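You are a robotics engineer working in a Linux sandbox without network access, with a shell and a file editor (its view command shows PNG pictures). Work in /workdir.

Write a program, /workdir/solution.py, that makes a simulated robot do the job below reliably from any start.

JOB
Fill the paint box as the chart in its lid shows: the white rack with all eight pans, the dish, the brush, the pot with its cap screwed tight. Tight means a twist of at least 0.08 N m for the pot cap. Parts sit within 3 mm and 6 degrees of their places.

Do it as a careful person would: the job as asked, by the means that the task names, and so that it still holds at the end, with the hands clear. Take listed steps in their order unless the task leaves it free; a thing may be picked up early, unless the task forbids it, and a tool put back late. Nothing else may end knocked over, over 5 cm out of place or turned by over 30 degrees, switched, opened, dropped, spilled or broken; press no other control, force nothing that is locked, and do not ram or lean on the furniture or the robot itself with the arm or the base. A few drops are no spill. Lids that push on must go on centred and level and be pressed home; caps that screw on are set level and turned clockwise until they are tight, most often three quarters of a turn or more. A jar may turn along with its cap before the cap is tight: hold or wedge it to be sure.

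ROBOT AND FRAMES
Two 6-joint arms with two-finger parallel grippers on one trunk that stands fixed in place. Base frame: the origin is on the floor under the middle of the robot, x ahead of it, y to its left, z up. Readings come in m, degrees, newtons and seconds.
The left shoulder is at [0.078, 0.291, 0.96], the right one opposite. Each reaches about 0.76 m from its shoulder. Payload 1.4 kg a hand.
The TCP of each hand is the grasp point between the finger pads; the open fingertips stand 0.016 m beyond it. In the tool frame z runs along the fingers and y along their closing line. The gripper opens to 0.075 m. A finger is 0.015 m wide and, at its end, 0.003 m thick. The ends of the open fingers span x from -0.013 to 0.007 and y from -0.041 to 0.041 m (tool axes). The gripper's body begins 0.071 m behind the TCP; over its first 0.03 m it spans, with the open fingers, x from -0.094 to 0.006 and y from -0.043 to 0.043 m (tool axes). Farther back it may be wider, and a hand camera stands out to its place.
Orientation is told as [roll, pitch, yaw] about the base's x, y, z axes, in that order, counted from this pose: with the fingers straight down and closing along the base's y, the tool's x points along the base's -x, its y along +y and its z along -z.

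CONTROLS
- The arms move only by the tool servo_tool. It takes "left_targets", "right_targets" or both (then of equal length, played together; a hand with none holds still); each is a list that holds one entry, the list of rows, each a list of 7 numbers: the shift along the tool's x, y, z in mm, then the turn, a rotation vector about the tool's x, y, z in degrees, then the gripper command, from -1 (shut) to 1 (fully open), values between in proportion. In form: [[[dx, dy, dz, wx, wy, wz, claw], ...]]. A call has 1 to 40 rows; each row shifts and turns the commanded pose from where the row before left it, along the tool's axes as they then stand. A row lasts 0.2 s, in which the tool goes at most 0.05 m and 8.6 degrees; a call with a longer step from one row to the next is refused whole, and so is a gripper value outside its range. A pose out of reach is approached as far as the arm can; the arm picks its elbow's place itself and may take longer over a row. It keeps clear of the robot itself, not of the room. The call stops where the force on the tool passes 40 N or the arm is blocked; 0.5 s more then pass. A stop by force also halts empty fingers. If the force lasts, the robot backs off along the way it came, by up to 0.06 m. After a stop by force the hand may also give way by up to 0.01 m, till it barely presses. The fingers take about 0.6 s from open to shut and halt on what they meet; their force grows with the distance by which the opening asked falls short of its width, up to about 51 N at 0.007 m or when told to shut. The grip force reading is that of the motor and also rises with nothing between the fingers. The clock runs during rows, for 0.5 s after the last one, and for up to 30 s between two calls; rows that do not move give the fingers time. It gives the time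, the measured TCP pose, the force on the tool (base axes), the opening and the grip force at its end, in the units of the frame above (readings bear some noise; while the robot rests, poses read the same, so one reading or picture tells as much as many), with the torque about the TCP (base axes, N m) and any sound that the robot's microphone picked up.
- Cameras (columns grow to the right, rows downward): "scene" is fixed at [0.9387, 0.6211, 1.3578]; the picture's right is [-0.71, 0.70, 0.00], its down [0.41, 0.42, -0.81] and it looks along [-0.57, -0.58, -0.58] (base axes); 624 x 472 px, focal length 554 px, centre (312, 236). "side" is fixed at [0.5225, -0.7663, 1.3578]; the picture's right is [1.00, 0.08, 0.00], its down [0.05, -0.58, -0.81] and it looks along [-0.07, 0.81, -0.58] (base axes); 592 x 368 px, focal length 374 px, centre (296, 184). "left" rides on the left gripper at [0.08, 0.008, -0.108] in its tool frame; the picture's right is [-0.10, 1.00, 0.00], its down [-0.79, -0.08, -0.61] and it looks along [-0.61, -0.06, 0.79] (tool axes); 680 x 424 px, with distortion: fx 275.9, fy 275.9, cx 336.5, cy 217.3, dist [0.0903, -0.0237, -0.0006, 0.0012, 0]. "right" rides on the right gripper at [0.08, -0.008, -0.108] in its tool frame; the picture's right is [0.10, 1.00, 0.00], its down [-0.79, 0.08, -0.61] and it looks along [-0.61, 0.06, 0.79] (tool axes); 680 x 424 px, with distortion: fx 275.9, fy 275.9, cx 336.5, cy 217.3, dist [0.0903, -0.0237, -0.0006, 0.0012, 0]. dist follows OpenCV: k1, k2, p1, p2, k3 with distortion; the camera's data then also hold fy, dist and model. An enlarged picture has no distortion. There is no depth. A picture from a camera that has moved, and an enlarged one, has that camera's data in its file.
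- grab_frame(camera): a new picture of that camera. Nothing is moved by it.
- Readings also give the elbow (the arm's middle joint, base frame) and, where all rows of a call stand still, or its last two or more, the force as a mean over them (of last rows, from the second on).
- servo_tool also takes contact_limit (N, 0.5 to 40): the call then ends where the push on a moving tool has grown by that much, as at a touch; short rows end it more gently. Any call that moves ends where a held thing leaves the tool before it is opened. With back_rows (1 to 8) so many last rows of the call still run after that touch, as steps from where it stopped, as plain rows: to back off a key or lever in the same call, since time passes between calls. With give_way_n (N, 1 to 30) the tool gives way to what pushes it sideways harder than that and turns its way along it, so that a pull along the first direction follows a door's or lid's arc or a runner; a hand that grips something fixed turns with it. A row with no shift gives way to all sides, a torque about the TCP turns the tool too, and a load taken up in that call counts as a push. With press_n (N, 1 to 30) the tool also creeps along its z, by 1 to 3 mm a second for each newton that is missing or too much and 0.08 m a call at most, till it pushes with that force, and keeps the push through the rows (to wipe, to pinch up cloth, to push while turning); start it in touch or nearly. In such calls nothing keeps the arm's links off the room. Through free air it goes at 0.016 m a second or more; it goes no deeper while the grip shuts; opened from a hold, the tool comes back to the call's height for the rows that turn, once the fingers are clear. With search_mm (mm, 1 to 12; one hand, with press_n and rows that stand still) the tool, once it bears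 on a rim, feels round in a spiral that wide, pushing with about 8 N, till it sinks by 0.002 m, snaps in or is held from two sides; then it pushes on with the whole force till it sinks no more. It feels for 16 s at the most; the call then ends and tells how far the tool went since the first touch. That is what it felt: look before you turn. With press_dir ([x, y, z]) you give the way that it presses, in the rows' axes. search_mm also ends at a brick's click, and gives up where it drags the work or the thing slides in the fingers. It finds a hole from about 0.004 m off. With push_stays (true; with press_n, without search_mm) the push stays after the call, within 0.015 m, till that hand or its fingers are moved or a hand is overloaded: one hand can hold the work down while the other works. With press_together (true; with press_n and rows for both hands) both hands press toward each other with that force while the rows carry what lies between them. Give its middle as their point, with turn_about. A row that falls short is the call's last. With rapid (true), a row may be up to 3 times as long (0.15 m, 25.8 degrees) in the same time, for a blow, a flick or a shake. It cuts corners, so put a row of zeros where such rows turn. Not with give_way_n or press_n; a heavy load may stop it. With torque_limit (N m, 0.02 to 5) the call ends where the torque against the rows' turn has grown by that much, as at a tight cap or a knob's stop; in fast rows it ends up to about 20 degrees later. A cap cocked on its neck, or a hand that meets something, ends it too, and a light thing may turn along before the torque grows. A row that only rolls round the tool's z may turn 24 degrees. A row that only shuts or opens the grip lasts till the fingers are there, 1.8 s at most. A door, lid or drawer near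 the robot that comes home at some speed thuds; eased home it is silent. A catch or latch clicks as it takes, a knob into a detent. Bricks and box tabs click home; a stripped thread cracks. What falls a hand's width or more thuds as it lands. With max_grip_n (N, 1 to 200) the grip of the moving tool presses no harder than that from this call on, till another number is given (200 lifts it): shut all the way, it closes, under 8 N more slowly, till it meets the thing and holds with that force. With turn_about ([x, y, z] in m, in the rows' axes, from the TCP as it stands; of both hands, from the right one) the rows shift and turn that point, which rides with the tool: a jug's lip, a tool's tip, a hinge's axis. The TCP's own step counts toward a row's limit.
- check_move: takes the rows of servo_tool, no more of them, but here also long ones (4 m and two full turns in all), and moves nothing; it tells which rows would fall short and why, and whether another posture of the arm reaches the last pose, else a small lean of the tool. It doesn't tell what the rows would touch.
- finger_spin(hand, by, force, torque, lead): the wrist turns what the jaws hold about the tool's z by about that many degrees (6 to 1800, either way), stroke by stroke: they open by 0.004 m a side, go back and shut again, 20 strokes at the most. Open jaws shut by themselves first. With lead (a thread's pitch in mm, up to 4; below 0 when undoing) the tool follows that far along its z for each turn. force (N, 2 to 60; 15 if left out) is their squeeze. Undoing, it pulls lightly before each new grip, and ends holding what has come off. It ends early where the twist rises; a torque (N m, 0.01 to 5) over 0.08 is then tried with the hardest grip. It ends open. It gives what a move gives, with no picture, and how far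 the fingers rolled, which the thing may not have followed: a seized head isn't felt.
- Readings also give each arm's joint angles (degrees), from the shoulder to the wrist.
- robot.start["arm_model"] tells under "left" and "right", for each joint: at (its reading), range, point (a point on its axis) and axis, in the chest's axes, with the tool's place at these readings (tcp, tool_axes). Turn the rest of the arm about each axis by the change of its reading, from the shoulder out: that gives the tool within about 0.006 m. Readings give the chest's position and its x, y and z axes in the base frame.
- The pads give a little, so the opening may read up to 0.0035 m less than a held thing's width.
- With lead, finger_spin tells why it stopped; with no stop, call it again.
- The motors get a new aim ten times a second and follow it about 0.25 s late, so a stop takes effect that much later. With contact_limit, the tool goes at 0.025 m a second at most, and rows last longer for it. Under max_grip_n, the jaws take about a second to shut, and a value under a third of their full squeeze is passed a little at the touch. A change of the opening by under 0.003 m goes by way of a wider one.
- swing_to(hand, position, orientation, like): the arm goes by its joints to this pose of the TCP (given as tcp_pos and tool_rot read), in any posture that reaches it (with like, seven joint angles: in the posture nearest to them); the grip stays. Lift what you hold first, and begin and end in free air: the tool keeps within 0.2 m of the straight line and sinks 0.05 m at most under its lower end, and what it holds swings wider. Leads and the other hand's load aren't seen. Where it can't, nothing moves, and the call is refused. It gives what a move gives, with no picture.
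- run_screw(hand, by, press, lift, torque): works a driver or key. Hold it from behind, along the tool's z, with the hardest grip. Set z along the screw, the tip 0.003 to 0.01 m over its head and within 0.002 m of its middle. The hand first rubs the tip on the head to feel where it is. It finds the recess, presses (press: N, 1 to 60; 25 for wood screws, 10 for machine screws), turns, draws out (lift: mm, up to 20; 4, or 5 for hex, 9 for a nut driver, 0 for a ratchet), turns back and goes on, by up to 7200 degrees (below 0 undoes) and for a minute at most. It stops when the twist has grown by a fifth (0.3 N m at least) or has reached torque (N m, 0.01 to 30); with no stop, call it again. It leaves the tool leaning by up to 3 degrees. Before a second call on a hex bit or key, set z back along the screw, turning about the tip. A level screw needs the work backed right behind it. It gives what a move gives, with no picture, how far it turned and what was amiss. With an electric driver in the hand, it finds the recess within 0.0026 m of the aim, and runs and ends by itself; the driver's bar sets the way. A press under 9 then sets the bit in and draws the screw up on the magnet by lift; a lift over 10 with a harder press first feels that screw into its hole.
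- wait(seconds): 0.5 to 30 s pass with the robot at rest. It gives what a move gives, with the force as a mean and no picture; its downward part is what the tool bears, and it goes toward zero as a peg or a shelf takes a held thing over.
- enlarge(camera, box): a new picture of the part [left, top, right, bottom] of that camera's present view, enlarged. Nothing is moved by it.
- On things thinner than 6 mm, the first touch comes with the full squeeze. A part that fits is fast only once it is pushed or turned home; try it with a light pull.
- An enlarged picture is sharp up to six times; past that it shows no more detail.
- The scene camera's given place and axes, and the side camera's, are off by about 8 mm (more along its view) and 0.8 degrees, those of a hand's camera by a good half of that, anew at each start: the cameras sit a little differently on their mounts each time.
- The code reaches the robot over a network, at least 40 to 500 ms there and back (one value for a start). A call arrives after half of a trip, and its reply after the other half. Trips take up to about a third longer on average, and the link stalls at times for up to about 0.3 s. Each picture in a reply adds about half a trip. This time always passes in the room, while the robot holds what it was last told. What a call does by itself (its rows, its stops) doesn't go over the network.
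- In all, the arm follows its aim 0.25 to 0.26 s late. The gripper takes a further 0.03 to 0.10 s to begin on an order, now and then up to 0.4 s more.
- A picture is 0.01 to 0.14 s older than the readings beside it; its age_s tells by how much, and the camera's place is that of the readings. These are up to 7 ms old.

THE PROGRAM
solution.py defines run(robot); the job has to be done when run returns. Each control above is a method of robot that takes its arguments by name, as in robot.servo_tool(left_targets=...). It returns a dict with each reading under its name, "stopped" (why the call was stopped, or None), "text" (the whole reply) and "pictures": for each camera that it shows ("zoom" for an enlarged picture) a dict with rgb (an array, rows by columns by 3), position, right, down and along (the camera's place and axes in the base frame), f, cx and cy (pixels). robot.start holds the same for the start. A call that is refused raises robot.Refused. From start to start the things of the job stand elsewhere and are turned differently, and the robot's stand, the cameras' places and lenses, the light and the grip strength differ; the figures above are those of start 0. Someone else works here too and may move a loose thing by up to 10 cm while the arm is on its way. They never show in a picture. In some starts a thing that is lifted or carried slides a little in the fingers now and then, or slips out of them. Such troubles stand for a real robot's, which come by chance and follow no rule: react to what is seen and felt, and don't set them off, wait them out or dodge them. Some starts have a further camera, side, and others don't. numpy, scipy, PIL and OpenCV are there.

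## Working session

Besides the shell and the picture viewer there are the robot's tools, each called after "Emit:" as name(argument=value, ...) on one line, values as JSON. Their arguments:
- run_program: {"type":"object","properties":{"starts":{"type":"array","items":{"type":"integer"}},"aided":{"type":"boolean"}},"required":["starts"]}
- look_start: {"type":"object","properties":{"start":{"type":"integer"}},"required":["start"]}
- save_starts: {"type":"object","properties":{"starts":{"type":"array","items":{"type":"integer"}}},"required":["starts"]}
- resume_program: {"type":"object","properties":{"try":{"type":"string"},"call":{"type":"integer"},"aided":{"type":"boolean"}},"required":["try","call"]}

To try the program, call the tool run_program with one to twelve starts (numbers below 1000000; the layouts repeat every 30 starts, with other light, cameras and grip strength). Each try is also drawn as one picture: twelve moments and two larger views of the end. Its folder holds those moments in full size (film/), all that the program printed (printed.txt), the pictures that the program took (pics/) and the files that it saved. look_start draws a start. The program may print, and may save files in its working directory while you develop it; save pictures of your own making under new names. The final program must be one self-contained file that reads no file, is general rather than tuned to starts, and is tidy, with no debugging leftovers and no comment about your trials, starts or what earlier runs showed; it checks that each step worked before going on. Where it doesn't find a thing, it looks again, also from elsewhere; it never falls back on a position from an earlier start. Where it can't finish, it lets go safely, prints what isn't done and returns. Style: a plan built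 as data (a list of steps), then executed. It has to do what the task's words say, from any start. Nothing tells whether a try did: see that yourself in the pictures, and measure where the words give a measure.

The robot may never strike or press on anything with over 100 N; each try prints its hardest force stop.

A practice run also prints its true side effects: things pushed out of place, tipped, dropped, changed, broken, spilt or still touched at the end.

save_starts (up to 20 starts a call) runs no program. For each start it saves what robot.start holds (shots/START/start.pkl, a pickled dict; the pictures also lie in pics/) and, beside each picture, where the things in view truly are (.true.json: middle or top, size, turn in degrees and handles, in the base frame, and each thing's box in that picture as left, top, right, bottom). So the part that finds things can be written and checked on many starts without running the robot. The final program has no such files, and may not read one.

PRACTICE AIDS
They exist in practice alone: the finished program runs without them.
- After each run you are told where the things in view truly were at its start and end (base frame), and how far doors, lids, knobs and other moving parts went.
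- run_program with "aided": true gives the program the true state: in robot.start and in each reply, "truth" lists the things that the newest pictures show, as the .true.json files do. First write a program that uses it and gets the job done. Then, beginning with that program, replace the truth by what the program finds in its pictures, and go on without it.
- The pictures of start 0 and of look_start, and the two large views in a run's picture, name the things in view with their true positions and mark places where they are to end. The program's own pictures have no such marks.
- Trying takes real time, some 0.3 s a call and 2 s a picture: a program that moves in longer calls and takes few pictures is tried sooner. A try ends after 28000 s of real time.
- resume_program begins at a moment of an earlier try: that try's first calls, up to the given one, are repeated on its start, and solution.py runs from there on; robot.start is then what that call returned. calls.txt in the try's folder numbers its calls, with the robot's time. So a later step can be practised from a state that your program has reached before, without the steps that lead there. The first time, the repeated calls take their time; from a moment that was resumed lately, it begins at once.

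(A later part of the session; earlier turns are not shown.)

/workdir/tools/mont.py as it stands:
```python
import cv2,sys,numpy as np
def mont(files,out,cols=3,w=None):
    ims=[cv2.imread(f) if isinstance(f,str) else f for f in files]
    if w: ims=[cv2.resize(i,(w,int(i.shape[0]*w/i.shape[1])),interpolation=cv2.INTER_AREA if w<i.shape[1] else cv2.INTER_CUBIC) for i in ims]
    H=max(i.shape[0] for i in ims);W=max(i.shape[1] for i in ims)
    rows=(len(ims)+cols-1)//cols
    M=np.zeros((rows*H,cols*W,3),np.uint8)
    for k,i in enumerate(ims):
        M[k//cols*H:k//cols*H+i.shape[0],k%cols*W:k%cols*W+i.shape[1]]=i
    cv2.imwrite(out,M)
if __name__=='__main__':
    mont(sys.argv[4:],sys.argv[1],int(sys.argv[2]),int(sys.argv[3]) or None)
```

View /workdir/view/a.png

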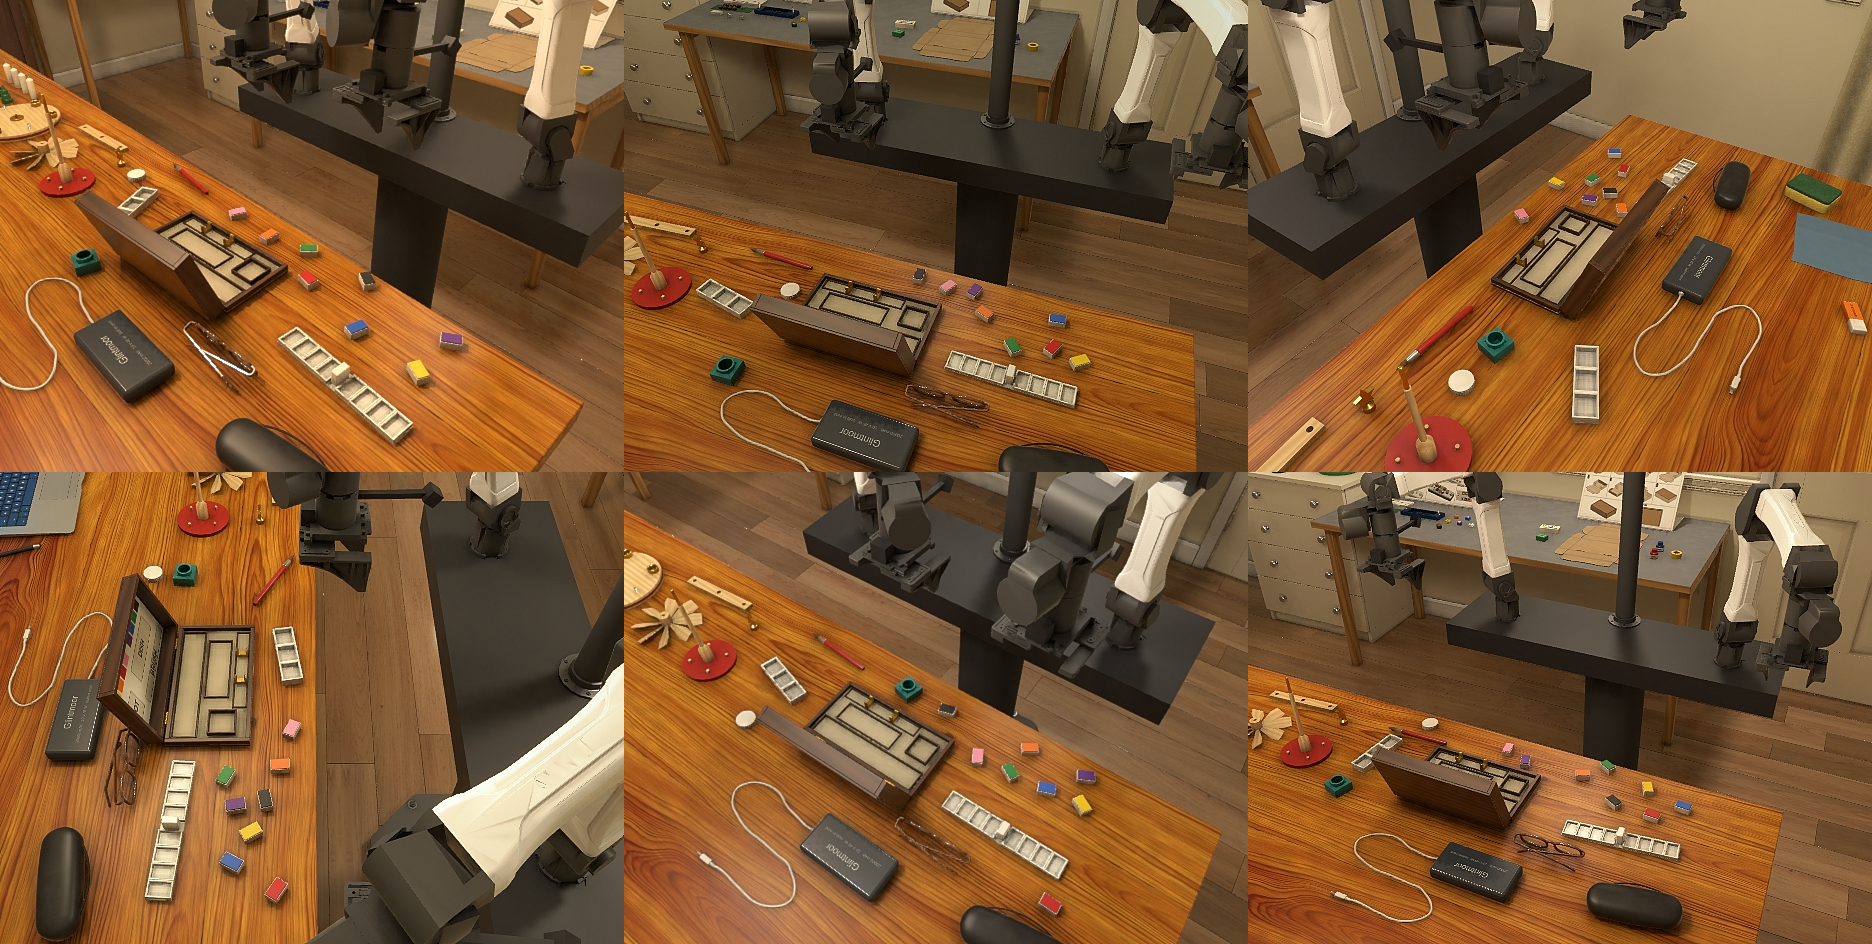

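View /workdir/view/b.png

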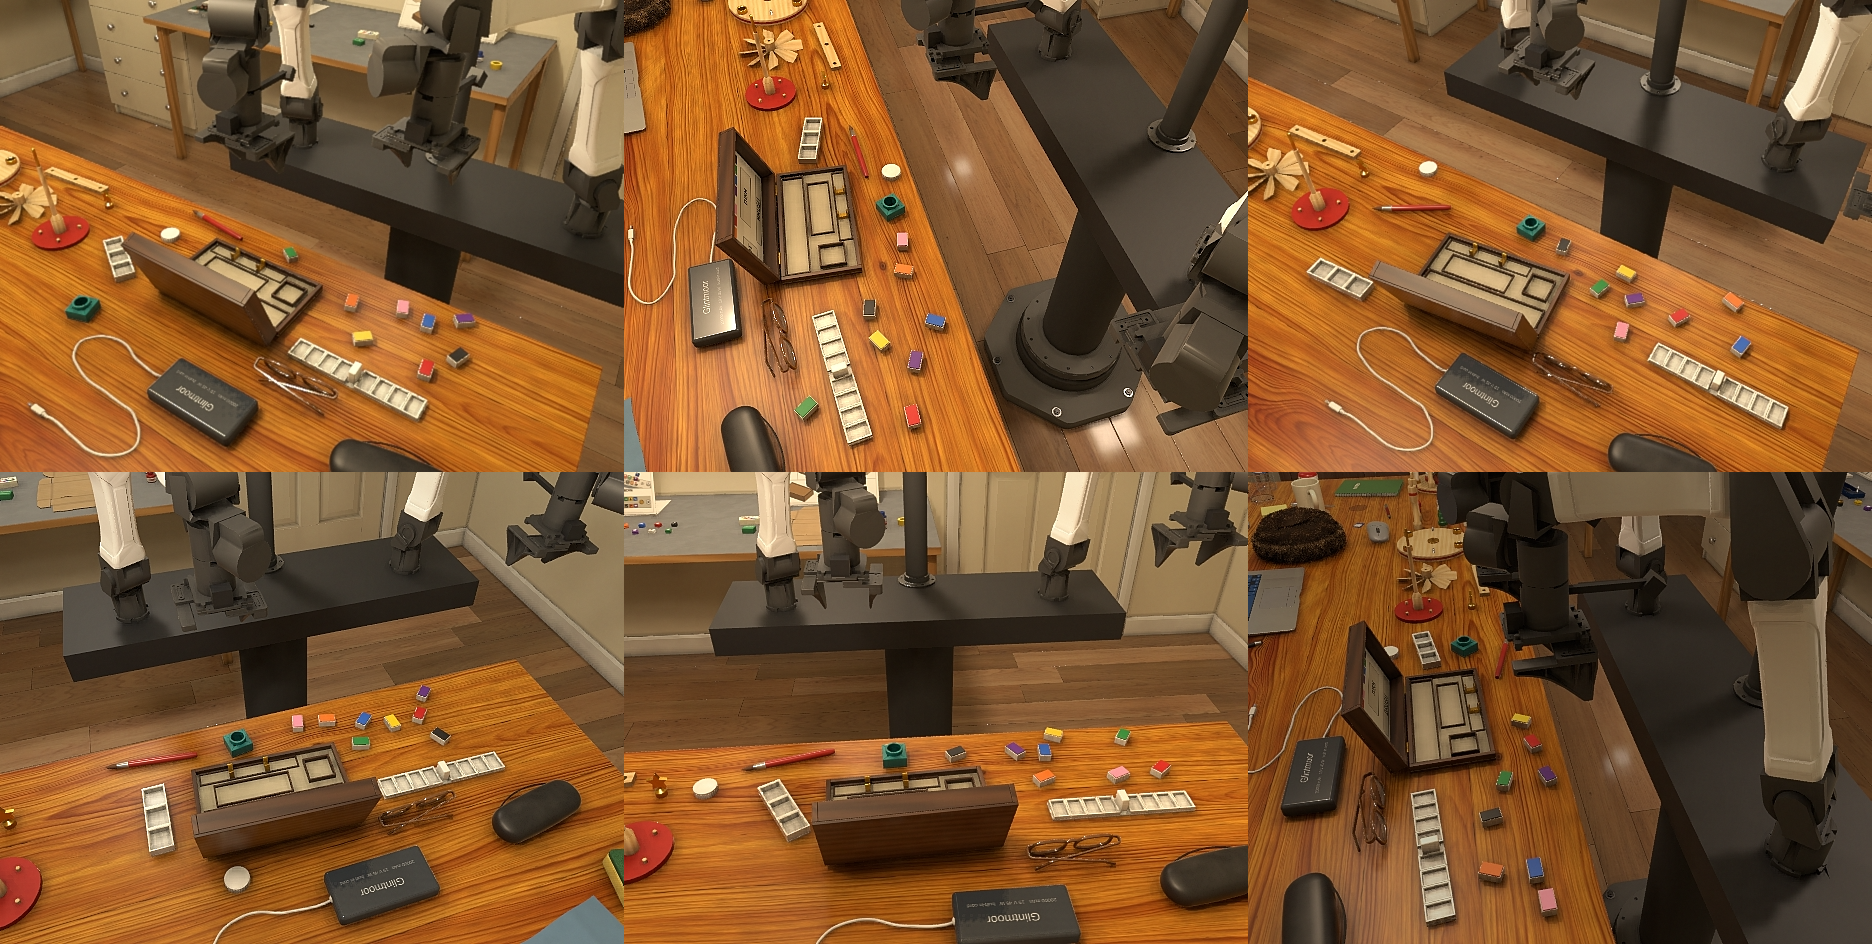

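```bash
cd /workdir; python3 tools/mont.py view/a.png 3 0 shots/{12,13,14,15,16,17,18,19}/pics/000_scene.png; cat > tools/summ2.py <<'E'
import json,glob,pickle,sys,numpy as np
def truth(s):
    th={}
    for f in glob.glob(f'shots/{s}/pics/*.true.json'):
        for t in json.load(open(f))['things']: th[t['name']]=t
    return th
if __name__=='__main__':
  names=set()
  for s in range(20):
    th=truth(s); names|=set(th)
    d=pickle.load(open(f'shots/{s}/start.pkl','rb'))
    o=f'{s:2d} {len(d["pictures"])} '
    for n in ['paint box','pan rack','mixing dish','paint brush','water pot','pot cap']:
        t=th.get(n)
        o+= f"{n.split()[1]} {t['centre'][0]:.2f},{t['centre'][1]:5.2f},{t['yaw']:4.0f} | " if t else 'none |'
    P=np.array([t['centre'] for n,t in th.items() if 'paint pan' in n])
    print(o,len(P),P.min(0)[:2],P.max(0)[:2], th['paint box']['foot_top_z'], 'mind',min(np.linalg.norm(a-b) for i,a in enumerate(P) for b in P[:i]).round(3))
  print(names)
E
python3 tools/summ2.py
```

```text
 0 4 box 0.55,-0.03, -86 | rack 0.58, 0.31,  87 | dish 0.56,-0.26,-154 | brush 0.42,-0.28, -97 | pot 0.71,-0.16,  75 | cap 0.49,-0.37,-114 |  8 [ 0.403 -0.1  ] [0.497 0.373] [0.76, 0.786] mind 0.079
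 1 4 box 0.59,-0.08, -90 | rack 0.64, 0.20, -90 | dish 0.65,-0.36,-102 | brush 0.51,-0.32, -93 | pot 0.78,-0.25, -87 | cap 0.58,-0.25,  76 |  8 [ 0.464 -0.025] [0.574 0.309] [0.76, 0.786] mind 0.051
 2 4 box 0.44,-0.13, -87 | rack 0.51, 0.20, -93 | dish 0.62,-0.34, -60 | brush 0.38,-0.40, -94 | pot 0.47,-0.36,  79 | cap 0.47,-0.44, -14 |  8 [ 0.305 -0.082] [0.468 0.236] [0.76, 0.786] mind 0.052
 3 4 box 0.55,-0.06, -89 | rack 0.59, 0.21, -93 | dish 0.42,-0.12, -80 | brush 0.45,-0.31,-118 | pot 0.63,-0.32,  -4 | cap 0.69,-0.33, -81 |  8 [0.415 0.04 ] [0.516 0.308] [0.76, 0.786] mind 0.045
 4 4 box 0.46, 0.02, -90 | rack 0.49, 0.30, -89 | dish 0.46,-0.23,  74 | brush 0.34,-0.19, -96 | pot 0.34,-0.00,  76 | cap 0.57,-0.22, -65 |  8 [0.318 0.087] [0.548 0.419] [0.76, 0.786] mind 0.056
 5 4 box 0.61,-0.11, -90 | rack 0.64, 0.23, -83 | dish 0.61,-0.34,  -7 | brush 0.52,-0.30, -89 | pot 0.73,-0.35,  73 | cap 0.47,-0.30, -79 |  8 [ 0.448 -0.088] [0.553 0.314] [0.76, 0.786] mind 0.058
 6 4 box 0.43,-0.18, -91 | rack 0.51, 0.08, -90 | dish 0.51,-0.43,  59 | brush 0.32,-0.35, -99 | pot 0.63,-0.37,-163 | cap 0.40,-0.40, -14 |  8 [ 0.307 -0.16 ] [0.439 0.202] [0.76, 0.786] mind 0.051
 7 4 box 0.62,-0.06, -95 | rack 0.64, 0.25, -86 | dish 0.60,-0.27,  74 | brush 0.51,-0.22, -89 | pot 0.49,-0.05,-161 | cap 0.46,-0.14, -11 |  8 [0.475 0.033] [0.699 0.348] [0.76, 0.786] mind 0.062
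 8 4 box 0.54,-0.05, -82 | rack 0.51, 0.37,  90 | dish 0.67,-0.28,  94 | brush 0.47,-0.29, -57 | pot 0.39,-0.06, -95 | cap 0.36,-0.33,-159 |  8 [0.35  0.018] [0.505 0.377] [0.76, 0.786] mind 0.059
 9 4 box 0.51,-0.13, -93 | rack 0.56, 0.15, -92 | dish 0.51,-0.32,   0 | brush 0.38,-0.32, -97 | pot 0.39,-0.17, -79 | cap 0.64,-0.22, 100 |  8 [ 0.371 -0.05 ] [0.483 0.209] [0.76, 0.786] mind 0.053
10 4 box 0.61,-0.05, -87 | rack 0.63, 0.27,  91 | dish 0.60,-0.24,-151 | brush 0.48,-0.25, -76 | pot 0.49,-0.07,  92 | cap 0.54,-0.37, 128 |  8 [0.451 0.034] [0.564 0.366] [0.76, 0.786] mind 0.05
11 4 box 0.46,-0.14, -87 | rack 0.49, 0.14, -85 | dish 0.49,-0.36, -80 | brush 0.34,-0.32,-104 | pot 0.42,-0.36,  38 | cap 0.57,-0.37, 158 |  8 [ 0.31  -0.104] [0.413 0.254] [0.76, 0.786] mind 0.051
12 4 box 0.59,-0.10, -94 | rack 0.62, 0.18, -89 | dish 0.76,-0.35, 147 | brush 0.47,-0.36, -98 | pot 0.56,-0.43,  32 | cap 0.65,-0.35, -19 |  8 [ 0.455 -0.093] [0.685 0.199] [0.76, 0.786] mind 0.058
13 4 box 0.50, 0.02, -91 | rack 0.52, 0.34, -87 | dish 0.60,-0.20, -13 | brush 0.45,-0.25,-106 | pot 0.36,-0.23,-155 | cap 0.36,-0.10,  29 |  8 [0.343 0.117] [0.709 0.399] [0.76, 0.786] mind 0.053
14 4 box 0.55,-0.13, -90 | rack 0.60, 0.16, -86 | dish 0.55,-0.41, -35 | brush 0.46,-0.37, -91 | pot 0.43,-0.20, -22 | cap 0.39,-0.28,  20 |  8 [ 0.417 -0.077] [0.53  0.256] [0.76, 0.786] mind 0.049
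15 4 box 0.50,-0.01, -88 | rack 0.55, 0.30, -82 | dish 0.66,-0.30, 127 | brush 0.48,-0.24,-111 | pot 0.36,-0.18, -97 | cap 0.38,-0.11,-154 |  8 [ 0.358 -0.012] [0.476 0.361] [0.76, 0.786] mind 0.053
16 4 box 0.50, 0.02, -91 | rack 0.54, 0.32,-101 | dish 0.64,-0.28,  18 | brush 0.43,-0.26,-130 | pot 0.38, 0.06, -50 | cap 0.62,-0.10, -48 |  8 [ 0.364 -0.082] [0.462 0.406] [0.76, 0.786] mind 0.048
17 4 box 0.45,-0.03, -90 | rack 0.49, 0.25, -99 | dish 0.53,-0.26,  85 | brush 0.33,-0.23, -95 | pot 0.33,-0.38,  40 | cap 0.44,-0.21, -78 |  8 [ 0.317 -0.082] [0.414 0.372] [0.76, 0.786] mind 0.06
18 4 box 0.55,-0.18, -90 | rack 0.57, 0.11, -71 | dish 0.54,-0.39, -81 | brush 0.46,-0.44, -83 | pot 0.64,-0.35, -11 | cap 0.70,-0.41,  82 |  8 [ 0.412 -0.258] [0.479 0.215] [0.76, 0.786] mind 0.056
19 4 box 0.45,-0.11, -90 | rack 0.49, 0.19, -93 | dish 0.42,-0.32,  98 | brush 0.35,-0.39, -84 | pot 0.58,-0.26, -91 | cap 0.52,-0.45,-140 |  8 [ 0.327 -0.245] [0.554 0.26 ] [0.76, 0.786] mind 0.052
{'folded glasses', 'water pot', 'paint box', 'black paint pan', 'gold star', 'cross beam', 'yellow paint pan', 'pan rack', 'purple paint pan', 'red paint pan', 'blue paint pan', 'pot cap', 'green paint pan', 'mixing dish', 'paint box lid', 'pink paint pan', 'orange paint pan', 'paint brush'}
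```

View /workdir/view/a.png

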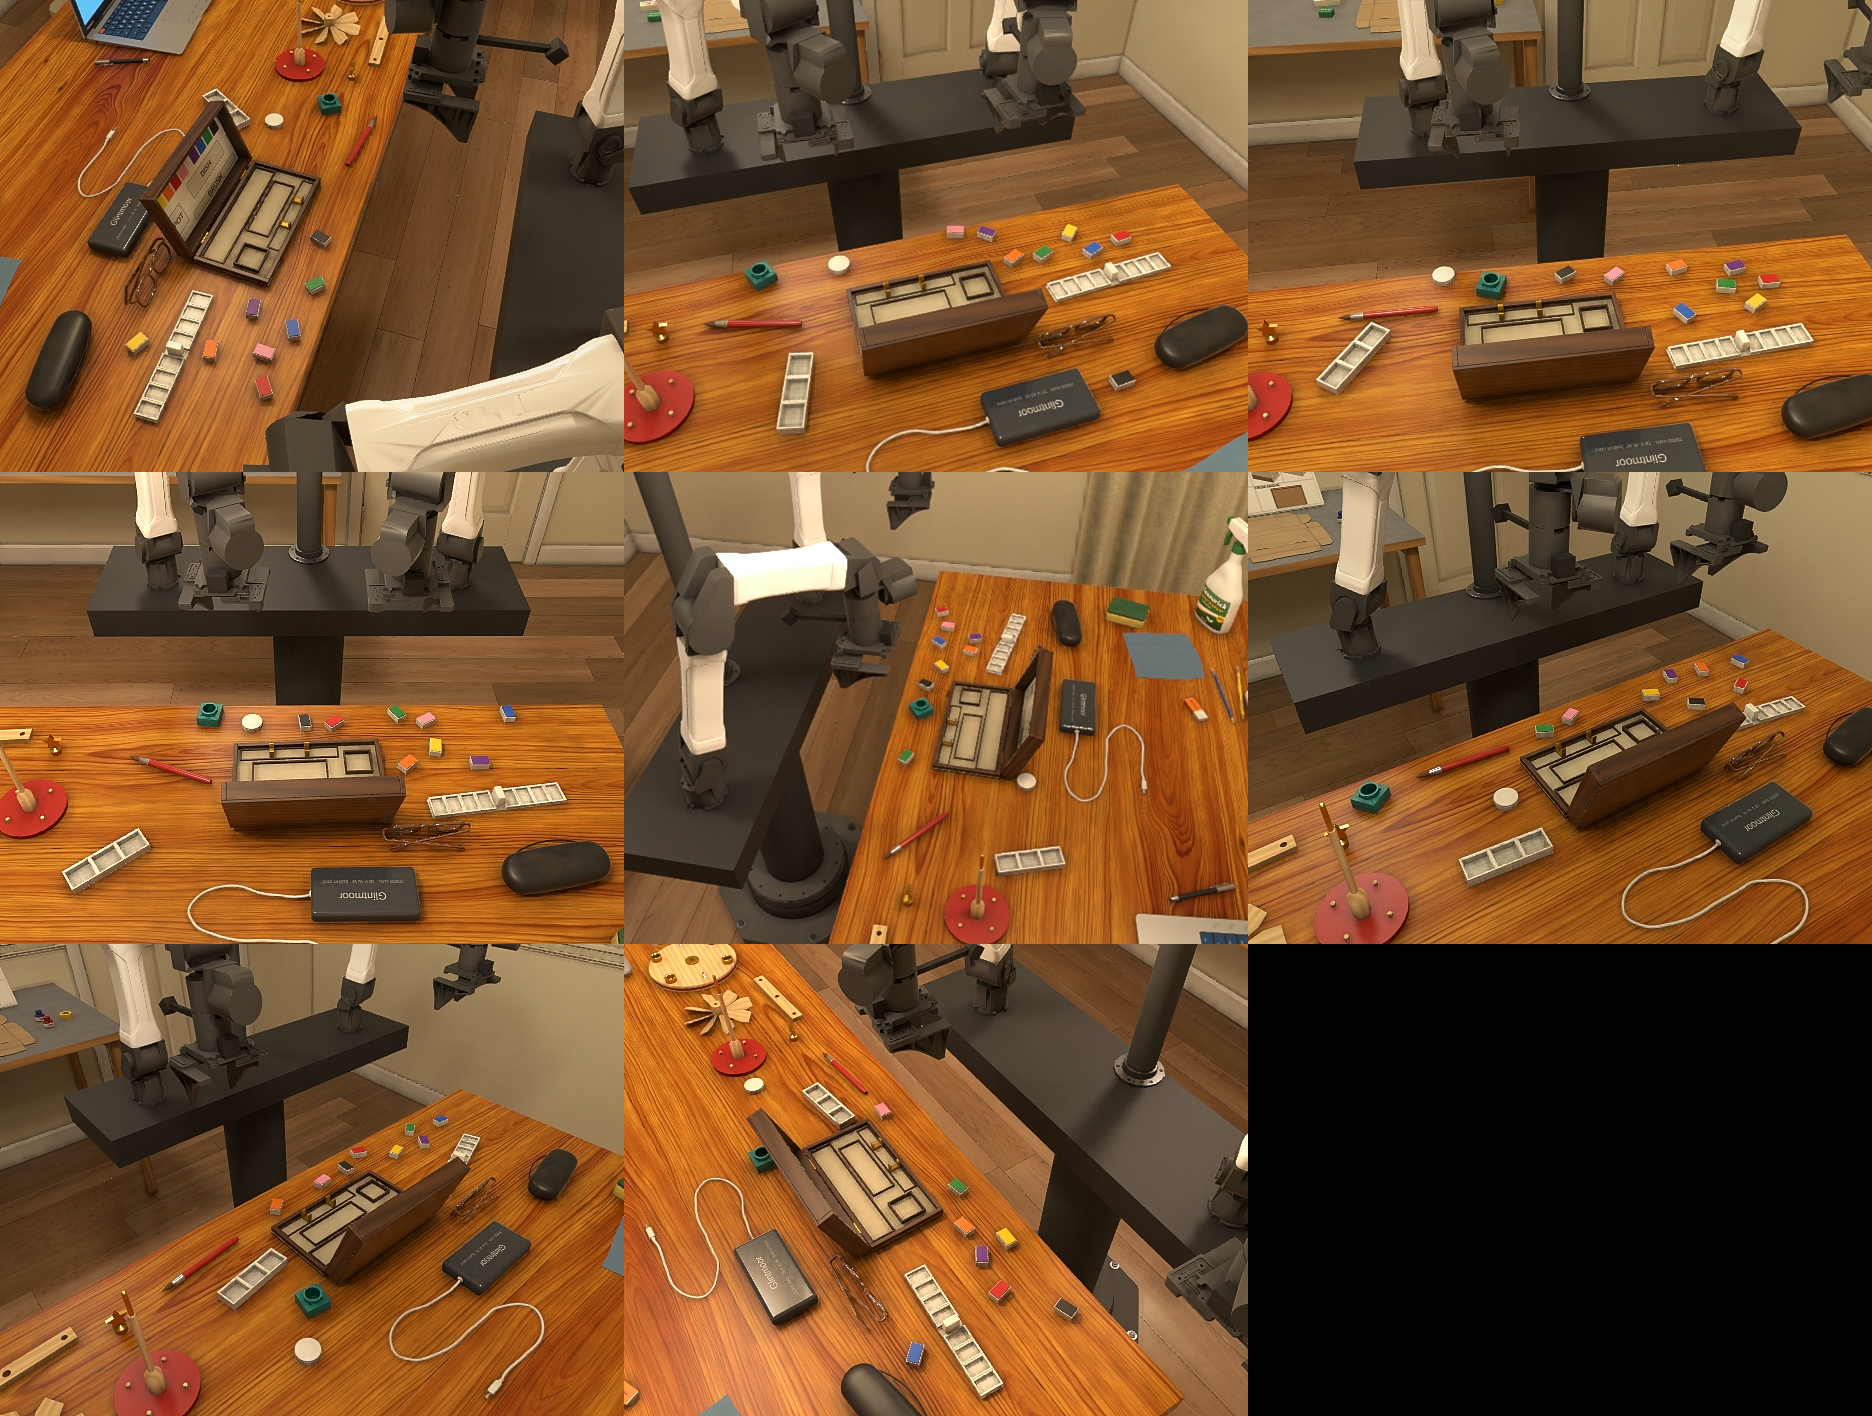

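```bash
cd /workdir; cat > solution.py <<'E'
import numpy as np, os
def run(robot):
    print(os.getcwd(), [k for k in dir(robot) if not k.startswith('_')])
    s=robot.start
    print(s.keys())
    for t in s['truth']: print(t)
    for box in ([90,100,270,280],[165,150,265,250],[125,280,225,430],[135,80,205,130],[240,80,310,220],[205,285,285,375]):
        r=robot.enlarge(camera='scene',box=box)
        p=r['pictures']['zoom']
        print(r['text'],{k:(v if k!='rgb' else v.shape) for k,v in p.items()}, r.keys())
    r=robot.enlarge(camera='left',box=[0,0,680,424])
    p=r['pictures']['zoom']
    print(r['text'],{k:(v if k!='rgb' else v.shape) for k,v in p.items()}, r.keys())
    r=robot.enlarge(camera='right',box=[240,150,440,350])
    p=r['pictures']['zoom']
    print(r['text'],{k:(v if k!='rgb' else v.shape) for k,v in p.items()}, r.keys())
    r=robot.grab_frame(camera='right')
    print(r['text'],r.keys())
    r=robot.servo_tool(right_targets=[[[-20,0,0,0,0,0,1]]*5])
    print(r['text'],r.keys(), r.get('pictures',{}).keys())
    r=robot.wait(seconds=1)
    print(r['text'],r.keys(), r.get('pictures',{}).keys())
    r=robot.check_move(right_targets=[[[-400,0,0,0,0,0,1],[-100,0,0,0,0,0,1]]])
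    print(r)
E
```

```text
(no output)
```

Emit:
run_program(starts=[3], aided=true)

```text
start 3: the program ran to its end; ended at 6 s after 12 calls; force stops 0; side effects: none; picture: runs/002_start3/film.png
truly, at the start (base frame, m): paint box middle [0.551, -0.056, 0.773], turned -89.0 degrees; pan rack middle [0.59, 0.209, 0.774], turned -93.0 degrees; yellow paint pan middle [0.472, 0.221, 0.768], turned -59.0 degrees; orange paint pan middle [0.432, 0.108, 0.768], turned -85.0 degrees; red paint pan middle [0.432, 0.308, 0.768], turned 147.0 degrees; pink paint pan middle [0.415, 0.04, 0.768], turned 156.0 degrees; purple paint pan middle [0.497, 0.178, 0.768], turned -80.0 degrees; blue paint pan middle [0.497, 0.268, 0.768], turned 62.0 degrees; green paint pan middle [0.516, 0.127, 0.768], turned -26.0 degrees; black paint pan middle [0.453, 0.168, 0.768], turned 14.0 degrees; mixing dish middle [0.425, -0.117, 0.768], turned -80.0 degrees; water pot middle [0.627, -0.318, 0.774], turned -4.0 degrees; paint brush middle [0.454, -0.313, 0.766], turned -118.0 degrees; pot cap middle [0.691, -0.325, 0.766], turned -81.0 degrees; paint box lid middle [0.664, -0.054, 0.836], turned to 110.0 degrees (shut 0.0, open 110.0)
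truly, at the end (base frame, m): paint box middle [0.551, -0.056, 0.773], turned -89.0 degrees; pan rack middle [0.59, 0.209, 0.774], turned -93.0 degrees; yellow paint pan middle [0.472, 0.221, 0.768], turned -59.0 degrees; orange paint pan middle [0.432, 0.108, 0.768], turned -85.0 degrees; red paint pan middle [0.432, 0.308, 0.768], turned 147.0 degrees; pink paint pan middle [0.415, 0.04, 0.768], turned 156.0 degrees; purple paint pan middle [0.497, 0.178, 0.768], turned -80.0 degrees; blue paint pan middle [0.497, 0.268, 0.768], turned 62.0 degrees; green paint pan middle [0.516, 0.127, 0.768], turned -26.0 degrees; black paint pan middle [0.453, 0.168, 0.768], turned 14.0 degrees; mixing dish middle [0.425, -0.117, 0.768], turned -80.0 degrees; water pot middle [0.627, -0.318, 0.774], turned -4.0 degrees; paint brush middle [0.454, -0.313, 0.766], turned -118.0 degrees; pot cap middle [0.691, -0.325, 0.766], turned -81.0 degrees; paint box lid middle [0.664, -0.054, 0.836], turned to 110.0 degrees (shut 0.0, open 110.0); folded glasses middle [0.678, 0.12, 0.781], turned -86.0 degrees
truly, parts that move: paint box lid turns from 0 (shut) to 110 (open) degrees: 110 at the start, 110 to 110 on the way, 110 at the end
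e shoulder); short by 0.396 m and 0.0 degrees; no clear posture reaches the last pose from here)', 'truth': [{'name': 'paint box', 'centre': [0.551, -0.056, 0.773], 'size': [0.25, 0.136, 0.026], 'yaw': -89.0, 'tilt': 0, 'foot_top_z': [0.76, 0.786]}, {'name': 'pan rack', 'centre': [0.59, 0.209, 0.774], 'size': [0.222, 0.036, 0.028], 'yaw': -93.0, 'tilt': 0, 'foot_top_z': [0.76, 0.788]}, {'name': 'yellow paint pan', 'centre': [0.472, 0.221, 0.768], 'size': [0.019, 0.03, 0.016], 'yaw': -59.0, 'tilt': 0, 'foot_top_z': [0.76, 0.775]}, {'name': 'orange paint pan', 'centre': [0.432, 0.108, 0.768], 'size': [0.019, 0.03, 0.016], 'yaw': -85.0, 'tilt': 0, 'foot_top_z': [0.76, 0.775]}, {'name': 'red paint pan', 'centre': [0.432, 0.308, 0.768], 'size': [0.019, 0.03, 0.016], 'yaw': 147.0, 'tilt': 0, 'foot_top_z': [0.76, 0.775]}, {'name': 'pink paint pan', 'centre': [0.415, 0.04, 0.768], 'size': [0.019, 0.03, 0.016], 'yaw': 156.0, 'tilt': 0, 'foot_top_z': [0.76, 0.775]}, {'name': 'purple paint pan', 'centre': [0.497, 0.178, 0.768], 'size': [0.019, 0.03, 0.016], 'yaw': -80.0, 'tilt': 0, 'foot_top_z': [0.76, 0.775]}, {'name': 'blue paint pan', 'centre': [0.497, 0.268, 0.768], 'size': [0.019, 0.03, 0.016], 'yaw': 62.0, 'tilt': 0, 'foot_top_z': [0.76, 0.775]}, {'name': 'green paint pan', 'centre': [0.516, 0.127, 0.768], 'size': [0.019, 0.03, 0.016], 'yaw': -26.0, 'tilt': 0, 'foot_top_z': [0.76, 0.775]}, {'name': 'black paint pan', 'centre': [0.453, 0.168, 0.768], 'size': [0.019, 0.03, 0.016], 'yaw': 14.0, 'tilt': 0, 'foot_top_z': [0.76, 0.775]}, {'name': 'mixing dish', 'centre': [0.425, -0.117, 0.768], 'size': [0.12, 0.036, 0.016], 'yaw': -80.0, 'tilt': 0, 'foot_top_z': [0.76, 0.776]}, {'name': 'water pot', 'centre': [0.627, -0.318, 0.774], 'size': [0.04, 0.04, 0.028], 'yaw': -4.0, 'tilt':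 0, 'foot_top_z': [0.76, 0.788]}, {'name': 'paint brush', 'centre': [0.454, -0.313, 0.766], 'size': [0.156, 0.012, 0.012], 'yaw': -118.0, 'tilt': 15, 'foot_top_z': [0.758, 0.773]}, {'name': 'pot cap', 'centre': [0.691, -0.325, 0.766], 'size': [0.037, 0.037, 0.012], 'yaw': -81.0, 'tilt': 0, 'foot_top_z': [0.76, 0.772]}, {'name': 'paint box lid', 'centre': [0.664, -0.054, 0.836], 'handles': [[0.685, -0.054, 0.901]], 'moves': 'turns', 'axis': [-0.02, 1.0, 0.0], 'pivot': [0.621, -0.055, 0.778], 'now': 110.0, 'shut_open': [0.0, 110.0]}, {'name': 'folded glasses', 'centre': [0.678, 0.12, 0.781], 'size': [0.138, 0.05, 0.041], 'yaw': -86.0, 'tilt': 0, 'foot_top_z': [0.76, 0.801]}], 'pictures': {}}
```

```bash
cd /workdir; ls -R runs | head -60; cut -c1-1500 runs/002_start3/printed.txt | tail -n +18; cat runs/002_start3/calls.txt
```

```text
runs:
002_start3

runs/002_start3:
calls.txt
film
film.png
pics
printed.txt
solution.py

runs/002_start3/film:
00_0s.png
01_0s.png
02_0s.png
03_6s.png
04_6s.png
05_6s.png
06_6s.png
07_6s.png
08_6s.png
09_6s.png
10_6s.png
11_6s.png

runs/002_start3/pics:
000_left.json
000_left.png
000_right.json
000_right.png
000_scene.json
000_scene.png
000_side.json
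000_side.png
001_zoom.json
001_zoom.png
002_zoom.json
002_zoom.png
003_zoom.json
003_zoom.png
004_zoom.json
004_zoom.png
005_zoom.json
005_zoom.png
006_zoom.json
006_zoom.png
007_zoom.json
007_zoom.png
008_zoom.json
008_zoom.png
009_right.json
009_right.png
2.62 times; it has an f, cx and cy of its own {'position': array([0.3955, 0.6324, 1.6631]), 'right': array([-1.    ,  0.0082,  0.    ]), 'down': array([ 0.0067,  0.8158, -0.5782]), 'along': array([-0.0047, -0.5782, -0.8159]), 'f': 1700.3, 'cx': 658.1, 'cy': 356.6, 'age_s': 0.095, 'rgb': (472, 624, 3)} dict_keys(['stopped', 'text', '2.62 times; it has an f, cx and cy of its own', 'truth', 'pictures'])
4.72 times; it has an f, cx and cy of its own {'position': array([0.3955, 0.6324, 1.6631]), 'right': array([-1.    ,  0.0082,  0.    ]), 'down': array([ 0.0067,  0.8158, -0.5782]), 'along': array([-0.0047, -0.5782, -0.8159]), 'f': 3060.5, 'cx': 769.8, 'cy': 405.9, 'age_s': 0.079, 'rgb': (472, 624, 3)} dict_keys(['stopped', 'text', '4.72 times; it has an f, cx and cy of its own', 'truth', 'pictures'])
3.15 times; it has an f, cx and cy of its own {'position': array([0.3955, 0.6324, 1.6631]), 'right': array([-1.    ,  0.0082,  0.    ]), 'down': array([ 0.0067,  0.8158, -0.5782]), 'along': array([-0.0047, -0.5782, -0.8159]), 'f': 2040.3, 'cx': 743.1, 'cy': -138.5, 'age_s': 0.046, 'rgb': (472, 624, 3)} dict_keys(['stopped', 'text', '3.15 times; it has an f, cx and cy of its own', 'truth', 'pictures'])
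8.91 times; it has an f, cx and cy of its own {'position': array([0.3955, 0.6324, 1.6631]), 'right': array([-1.    ,  0.0082,  0.    ]), 'down': array([ 0.0067,  0.8158, -0.5782]), 'along': array([-0.0047, -0.5782, -0.8159]), 'f': 5780.1, 'cx': 1577.8, 'cy': 1403.8, 'age_s': 0.087, 'rgb': (472, 624, 3)} dict_keys(['stopped', 'text', '8.91 times; it has an f, cx and cy of its own', 'truth', 'pictures'])
3.37 times; it has an f, cx and cy of its own {'position': array([0.3955, 0.6324, 1.6631]), 'right': array([-1.    ,  0.0082,  0.    ]), 'down': array([ 0.0067,  0.8158, -0.5782]), 'along': array([-0.0047, -0.5782, -0.8159]), 'f': 2186.1, 'cx': 436.7, 'cy': 525.9, 'age_s': 0.08, 'rgb': (472, 624, 3)} dict_keys(['stopped', 'text', '3.37 times; it has an f, cx and cy of its own', 'truth', 'pictures'])
5.24 times; it has an f, cx and cy of its own {'position': array([0.3955, 0.6324, 1.6631]), 'right': array([-1.    ,  0.0082,  0.    ]), 'down': array([ 0.0067,  0.8158, -0.5782]), 'along': array([-0.0047, -0.5782, -0.8159]), 'f': 3400.5, 'cx': 663.4, 'cy': -257.0, 'age_s': 0.064, 'rgb': (472, 624, 3)} dict_keys(['stopped', 'text', '5.24 times; it has an f, cx and cy of its own', 'truth', 'pictures'])
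1.04 times; it has an f, cx and cy of its own {'position': array([0.1809, 0.4708, 1.085 ]), 'right': array([0.0956, 0.9954, 0.0119]), 'down': array([ 0.7975, -0.0837,  0.5976]), 'along': array([ 0.5957, -0.0476, -0.8018]), 'f': 287.2, 'cx': 337.9, 'cy': 216.3, 'age_s': 0.03, 'rgb': (423, 680, 3)} dict_keys(['stopped', 'text', '1.04 times; it has an f, cx and cy of its own', 'truth', 'pictures'])
2.15 times; it has an f, cx and cy of its own {'position': array([ 0.2297, -0.1323,  1.0854]), 'right': array([-0.1007,  0.9948,  0.0135]), 'down': array([0.7865, 0.0714, 0.6135]), 'along': array([ 0.6094,  0.0724, -0.7896]), 'f': 592.2, 'cx': 332.9, 'cy': 143.6, 'age_s': 0.019, 'rgb': (423, 680, 3)} dict_keys(['stopped', 'text', '2.15 times; it has an f, cx and cy of its own', 'truth', 'pictures'])
taken dict_keys(['stopped', 'text', 'taken', 'truth', 'pictures'])
clock: 3.9
left_tcp_pos: [0.2583, 0.4655, 0.9754]
left_tool_rot: [0.8, 1.0, 0.1]
left_wrist_force: [0.2, -0.1, -0.2]
left_torque: [0.0, 0.03, 0.03]
left_width: 0.0752
left_grip_force: 0.0
left_joint angles: [-33.7, 5.0, 0.0, 100.7, 74.8, 91.3, -33.5]
left_elbow: [0.0983, 0.3233, 1.2249]
right_tcp_pos: [0.4086, -0.1207, 0.9798]
right_tool_rot: [0.9, -0.6, 0.0]
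right_wrist_force: [-6.2, -1.2, -3.2]
right_torque: [0.02, -0.03, -0.06]
right_width: 0.0752
right_grip_force: 0.1
right_joint angles: [24.3, 37.6, 0.0, 54.3, 87.1, 89.4, 24.3]
right_elbow: [0.2267, -0.223, 1.1683]
right joints allow a turn about the tool's z of: [90.0, -150.0]
chest position: [-0.0, 0.0001, 0.9599]
chest axes: [[1.0, 0.0, 0.0], [0.0, 1.0, 0.0], [0.0, 0.0, 1.0]] dict_keys(['stopped', 'text', 'clock', 'left_tcp_pos', 'left_tool_rot', 'left_wrist_force', 'left_torque', 'left_width', 'left_grip_force', 'left_joint angles', 'left_elbow', 'right_tcp_pos', 'right_tool_rot', 'right_wrist_force', 'right_torque', 'right_width', 'right_grip_force', 'right_joint angles', 'right_elbow', "right joints allow a turn about the tool's z of", 'chest position', 'chest axes', 'truth', 'pictures']) dict_keys([])
clock: 5.6
left_tcp_pos: [0.2583, 0.4655, 0.9754]
left_tool_rot: [0.8, 1.0, 0.1]
left_wrist_force: [0.7, -0.2, -0.8]
left_mean force: [0.16, -0.11, 0.16]
left_torque: [-0.01, 0.01, 0.0]
left_width: 0.0752
left_grip_force: 0.0
left_joint angles: [-33.7, 5.0, 0.0, 100.7, 74.8, 91.3, -33.5]
left_elbow: [0.0983, 0.3233, 1.2249]
right_tcp_pos: [0.4091, -0.1206, 0.9799]
right_tool_rot: [1.0, -0.7, 0.0]
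right_wrist_force: [-3.6, -0.6, -2.3]
right_mean force: [-3.89, -1.42, -1.99]
right_torque: [0.01, -0.04, -0.06]
right_width: 0.0752
right_grip_force: 0.0
right_joint angles: [24.3, 37.6, 0.0, 54.3, 87.0, 89.4, 24.3]
right_elbow: [0.2267, -0.223, 1.1683]
chest position: [-0.0, 0.0001, 0.9599]
chest axes: [[1.0, 0.0, 0.0], [0.0, 1.0, 0.0], [0.0, 0.0, 1.0]] dict_keys(['stopped', 'text', 'clock', 'left_tcp_pos', 'left_tool_rot', 'left_wrist_force', 'left_mean force', 'left_torque', 'left_width', 'left_grip_force', 'left_joint angles', 'left_elbow', 'right_tcp_pos', 'right_tool_rot', 'right_wrist_force', 'right_mean force', 'right_torque', 'right_width', 'right_grip_force', 'right_joint angles', 'right_elbow', 'chest position', 'chest axes', 'truth', 'pictures']) dict_keys([])
{'stopped': None, 'text': 'right hand would fall short: row 1, 2 (row 1: joint 4 at its end (1 is at the shoulder); short by 0.396 m and 0.0 degrees; no clear posture reaches the last pose from here)', 'right hand would fall short': 'row 1, 2 (row 1: joint 4 at its end (1 is at the shoulder); short by 0.396 m and 0.0 degrees; no clear posture reaches the last pose from here)', 'truth': [{'name': 'paint box', 'centre': [0.551, -0.056, 0.773], 'size': [0.25, 0.136, 0.026], 'yaw': -89.0, 'tilt': 0, 'foot_top_z': [0.76, 0.786]}, {'name': 'pan rack', 'centre': [0.59, 0.209, 0.774], 'size': [0.222, 0.036, 0.028], 'yaw': -93.0, 'tilt': 0, 'foot_top_z': [0.76, 0.788]}, {'name': 'yellow paint pan', 'centre': [0.472, 0.221, 0.768], 'size': [0.019, 0.03, 0.016], 'yaw': -59.0, 'tilt': 0, 'foot_top_z': [0.76, 0.775]}, {'name': 'orange paint pan', 'centre': [0.432, 0.108, 0.768], 'size': [0.019, 0.03, 0.016], 'yaw': -85.0, 'tilt': 0, 'foot_top_z': [0.76, 0.775]}, {'name': 'red paint pan', 'centre': [0.432, 0.308, 0.768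], 'size': [0.019, 0.03, 0.016], 'yaw': 147.0, 'tilt': 0, 'foot_top_z': [0.76, 0.775]}, {'name': 'pink paint pan', 'centre': [0.415, 0.04, 0.768], 'size': [0.019, 0.03, 0.016], 'yaw': 156.0, 'tilt': 0, 'foot_top_z': [0.76, 0.775]}, {'name': 'purple paint pan', 'centre': [0.497, 0.178, 0.768], 'size': [0.019, 0.03, 0.016], 'yaw': -80.0, 'tilt': 0, 'foot_top_z': [0.76, 0.775]}, {'name': 'blue paint pan', 'centre': [0.497, 0.268, 0.768], 'size': [0.019, 0.03, 0.016], 'yaw': 62.0
1 0.1 s enlarge
2 0.4 s enlarge
3 0.7 s enlarge
4 0.9 s enlarge
5 1.2 s enlarge
6 1.4 s enlarge
7 1.7 s enlarge
8 1.9 s enlarge
9 2.2 s grab_frame
10 3.9 s servo_tool
11 5.6 s wait
12 5.8 s check_move
```

```bash
cd /workdir; python3 tools/mont.py view/a.png 3 0 runs/002_start3/pics/00[1-6]_zoom.png; python3 tools/mont.py view/b.png 2 0 runs/002_start3/pics/00[7-8]_zoom.png runs/002_start3/pics/009_right.png runs/002_start3/pics/000_left.png; head -3 runs/002_start3/printed.txt | cut -c1-900
```

```text
/workdir/runs/002_start3 ['Refused', 'start']
dict_keys(['stopped', 'text', 'clock', 'left_tcp_pos', 'left_tool_rot', 'left_wrist_force', 'left_torque', 'left_width', 'left_grip_force', 'left_joint angles', 'left_elbow', 'right_tcp_pos', 'right_tool_rot', 'right_wrist_force', 'right_torque', 'right_width', 'right_grip_force', 'right_joint angles', 'right_elbow', 'chest position', 'chest axes', 'truth', 'pictures', 'arm_model'])
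{'name': 'paint box', 'centre': [0.551, -0.056, 0.773], 'size': [0.25, 0.136, 0.026], 'yaw': -89.0, 'tilt': 0, 'foot_top_z': [0.76, 0.786]}
```

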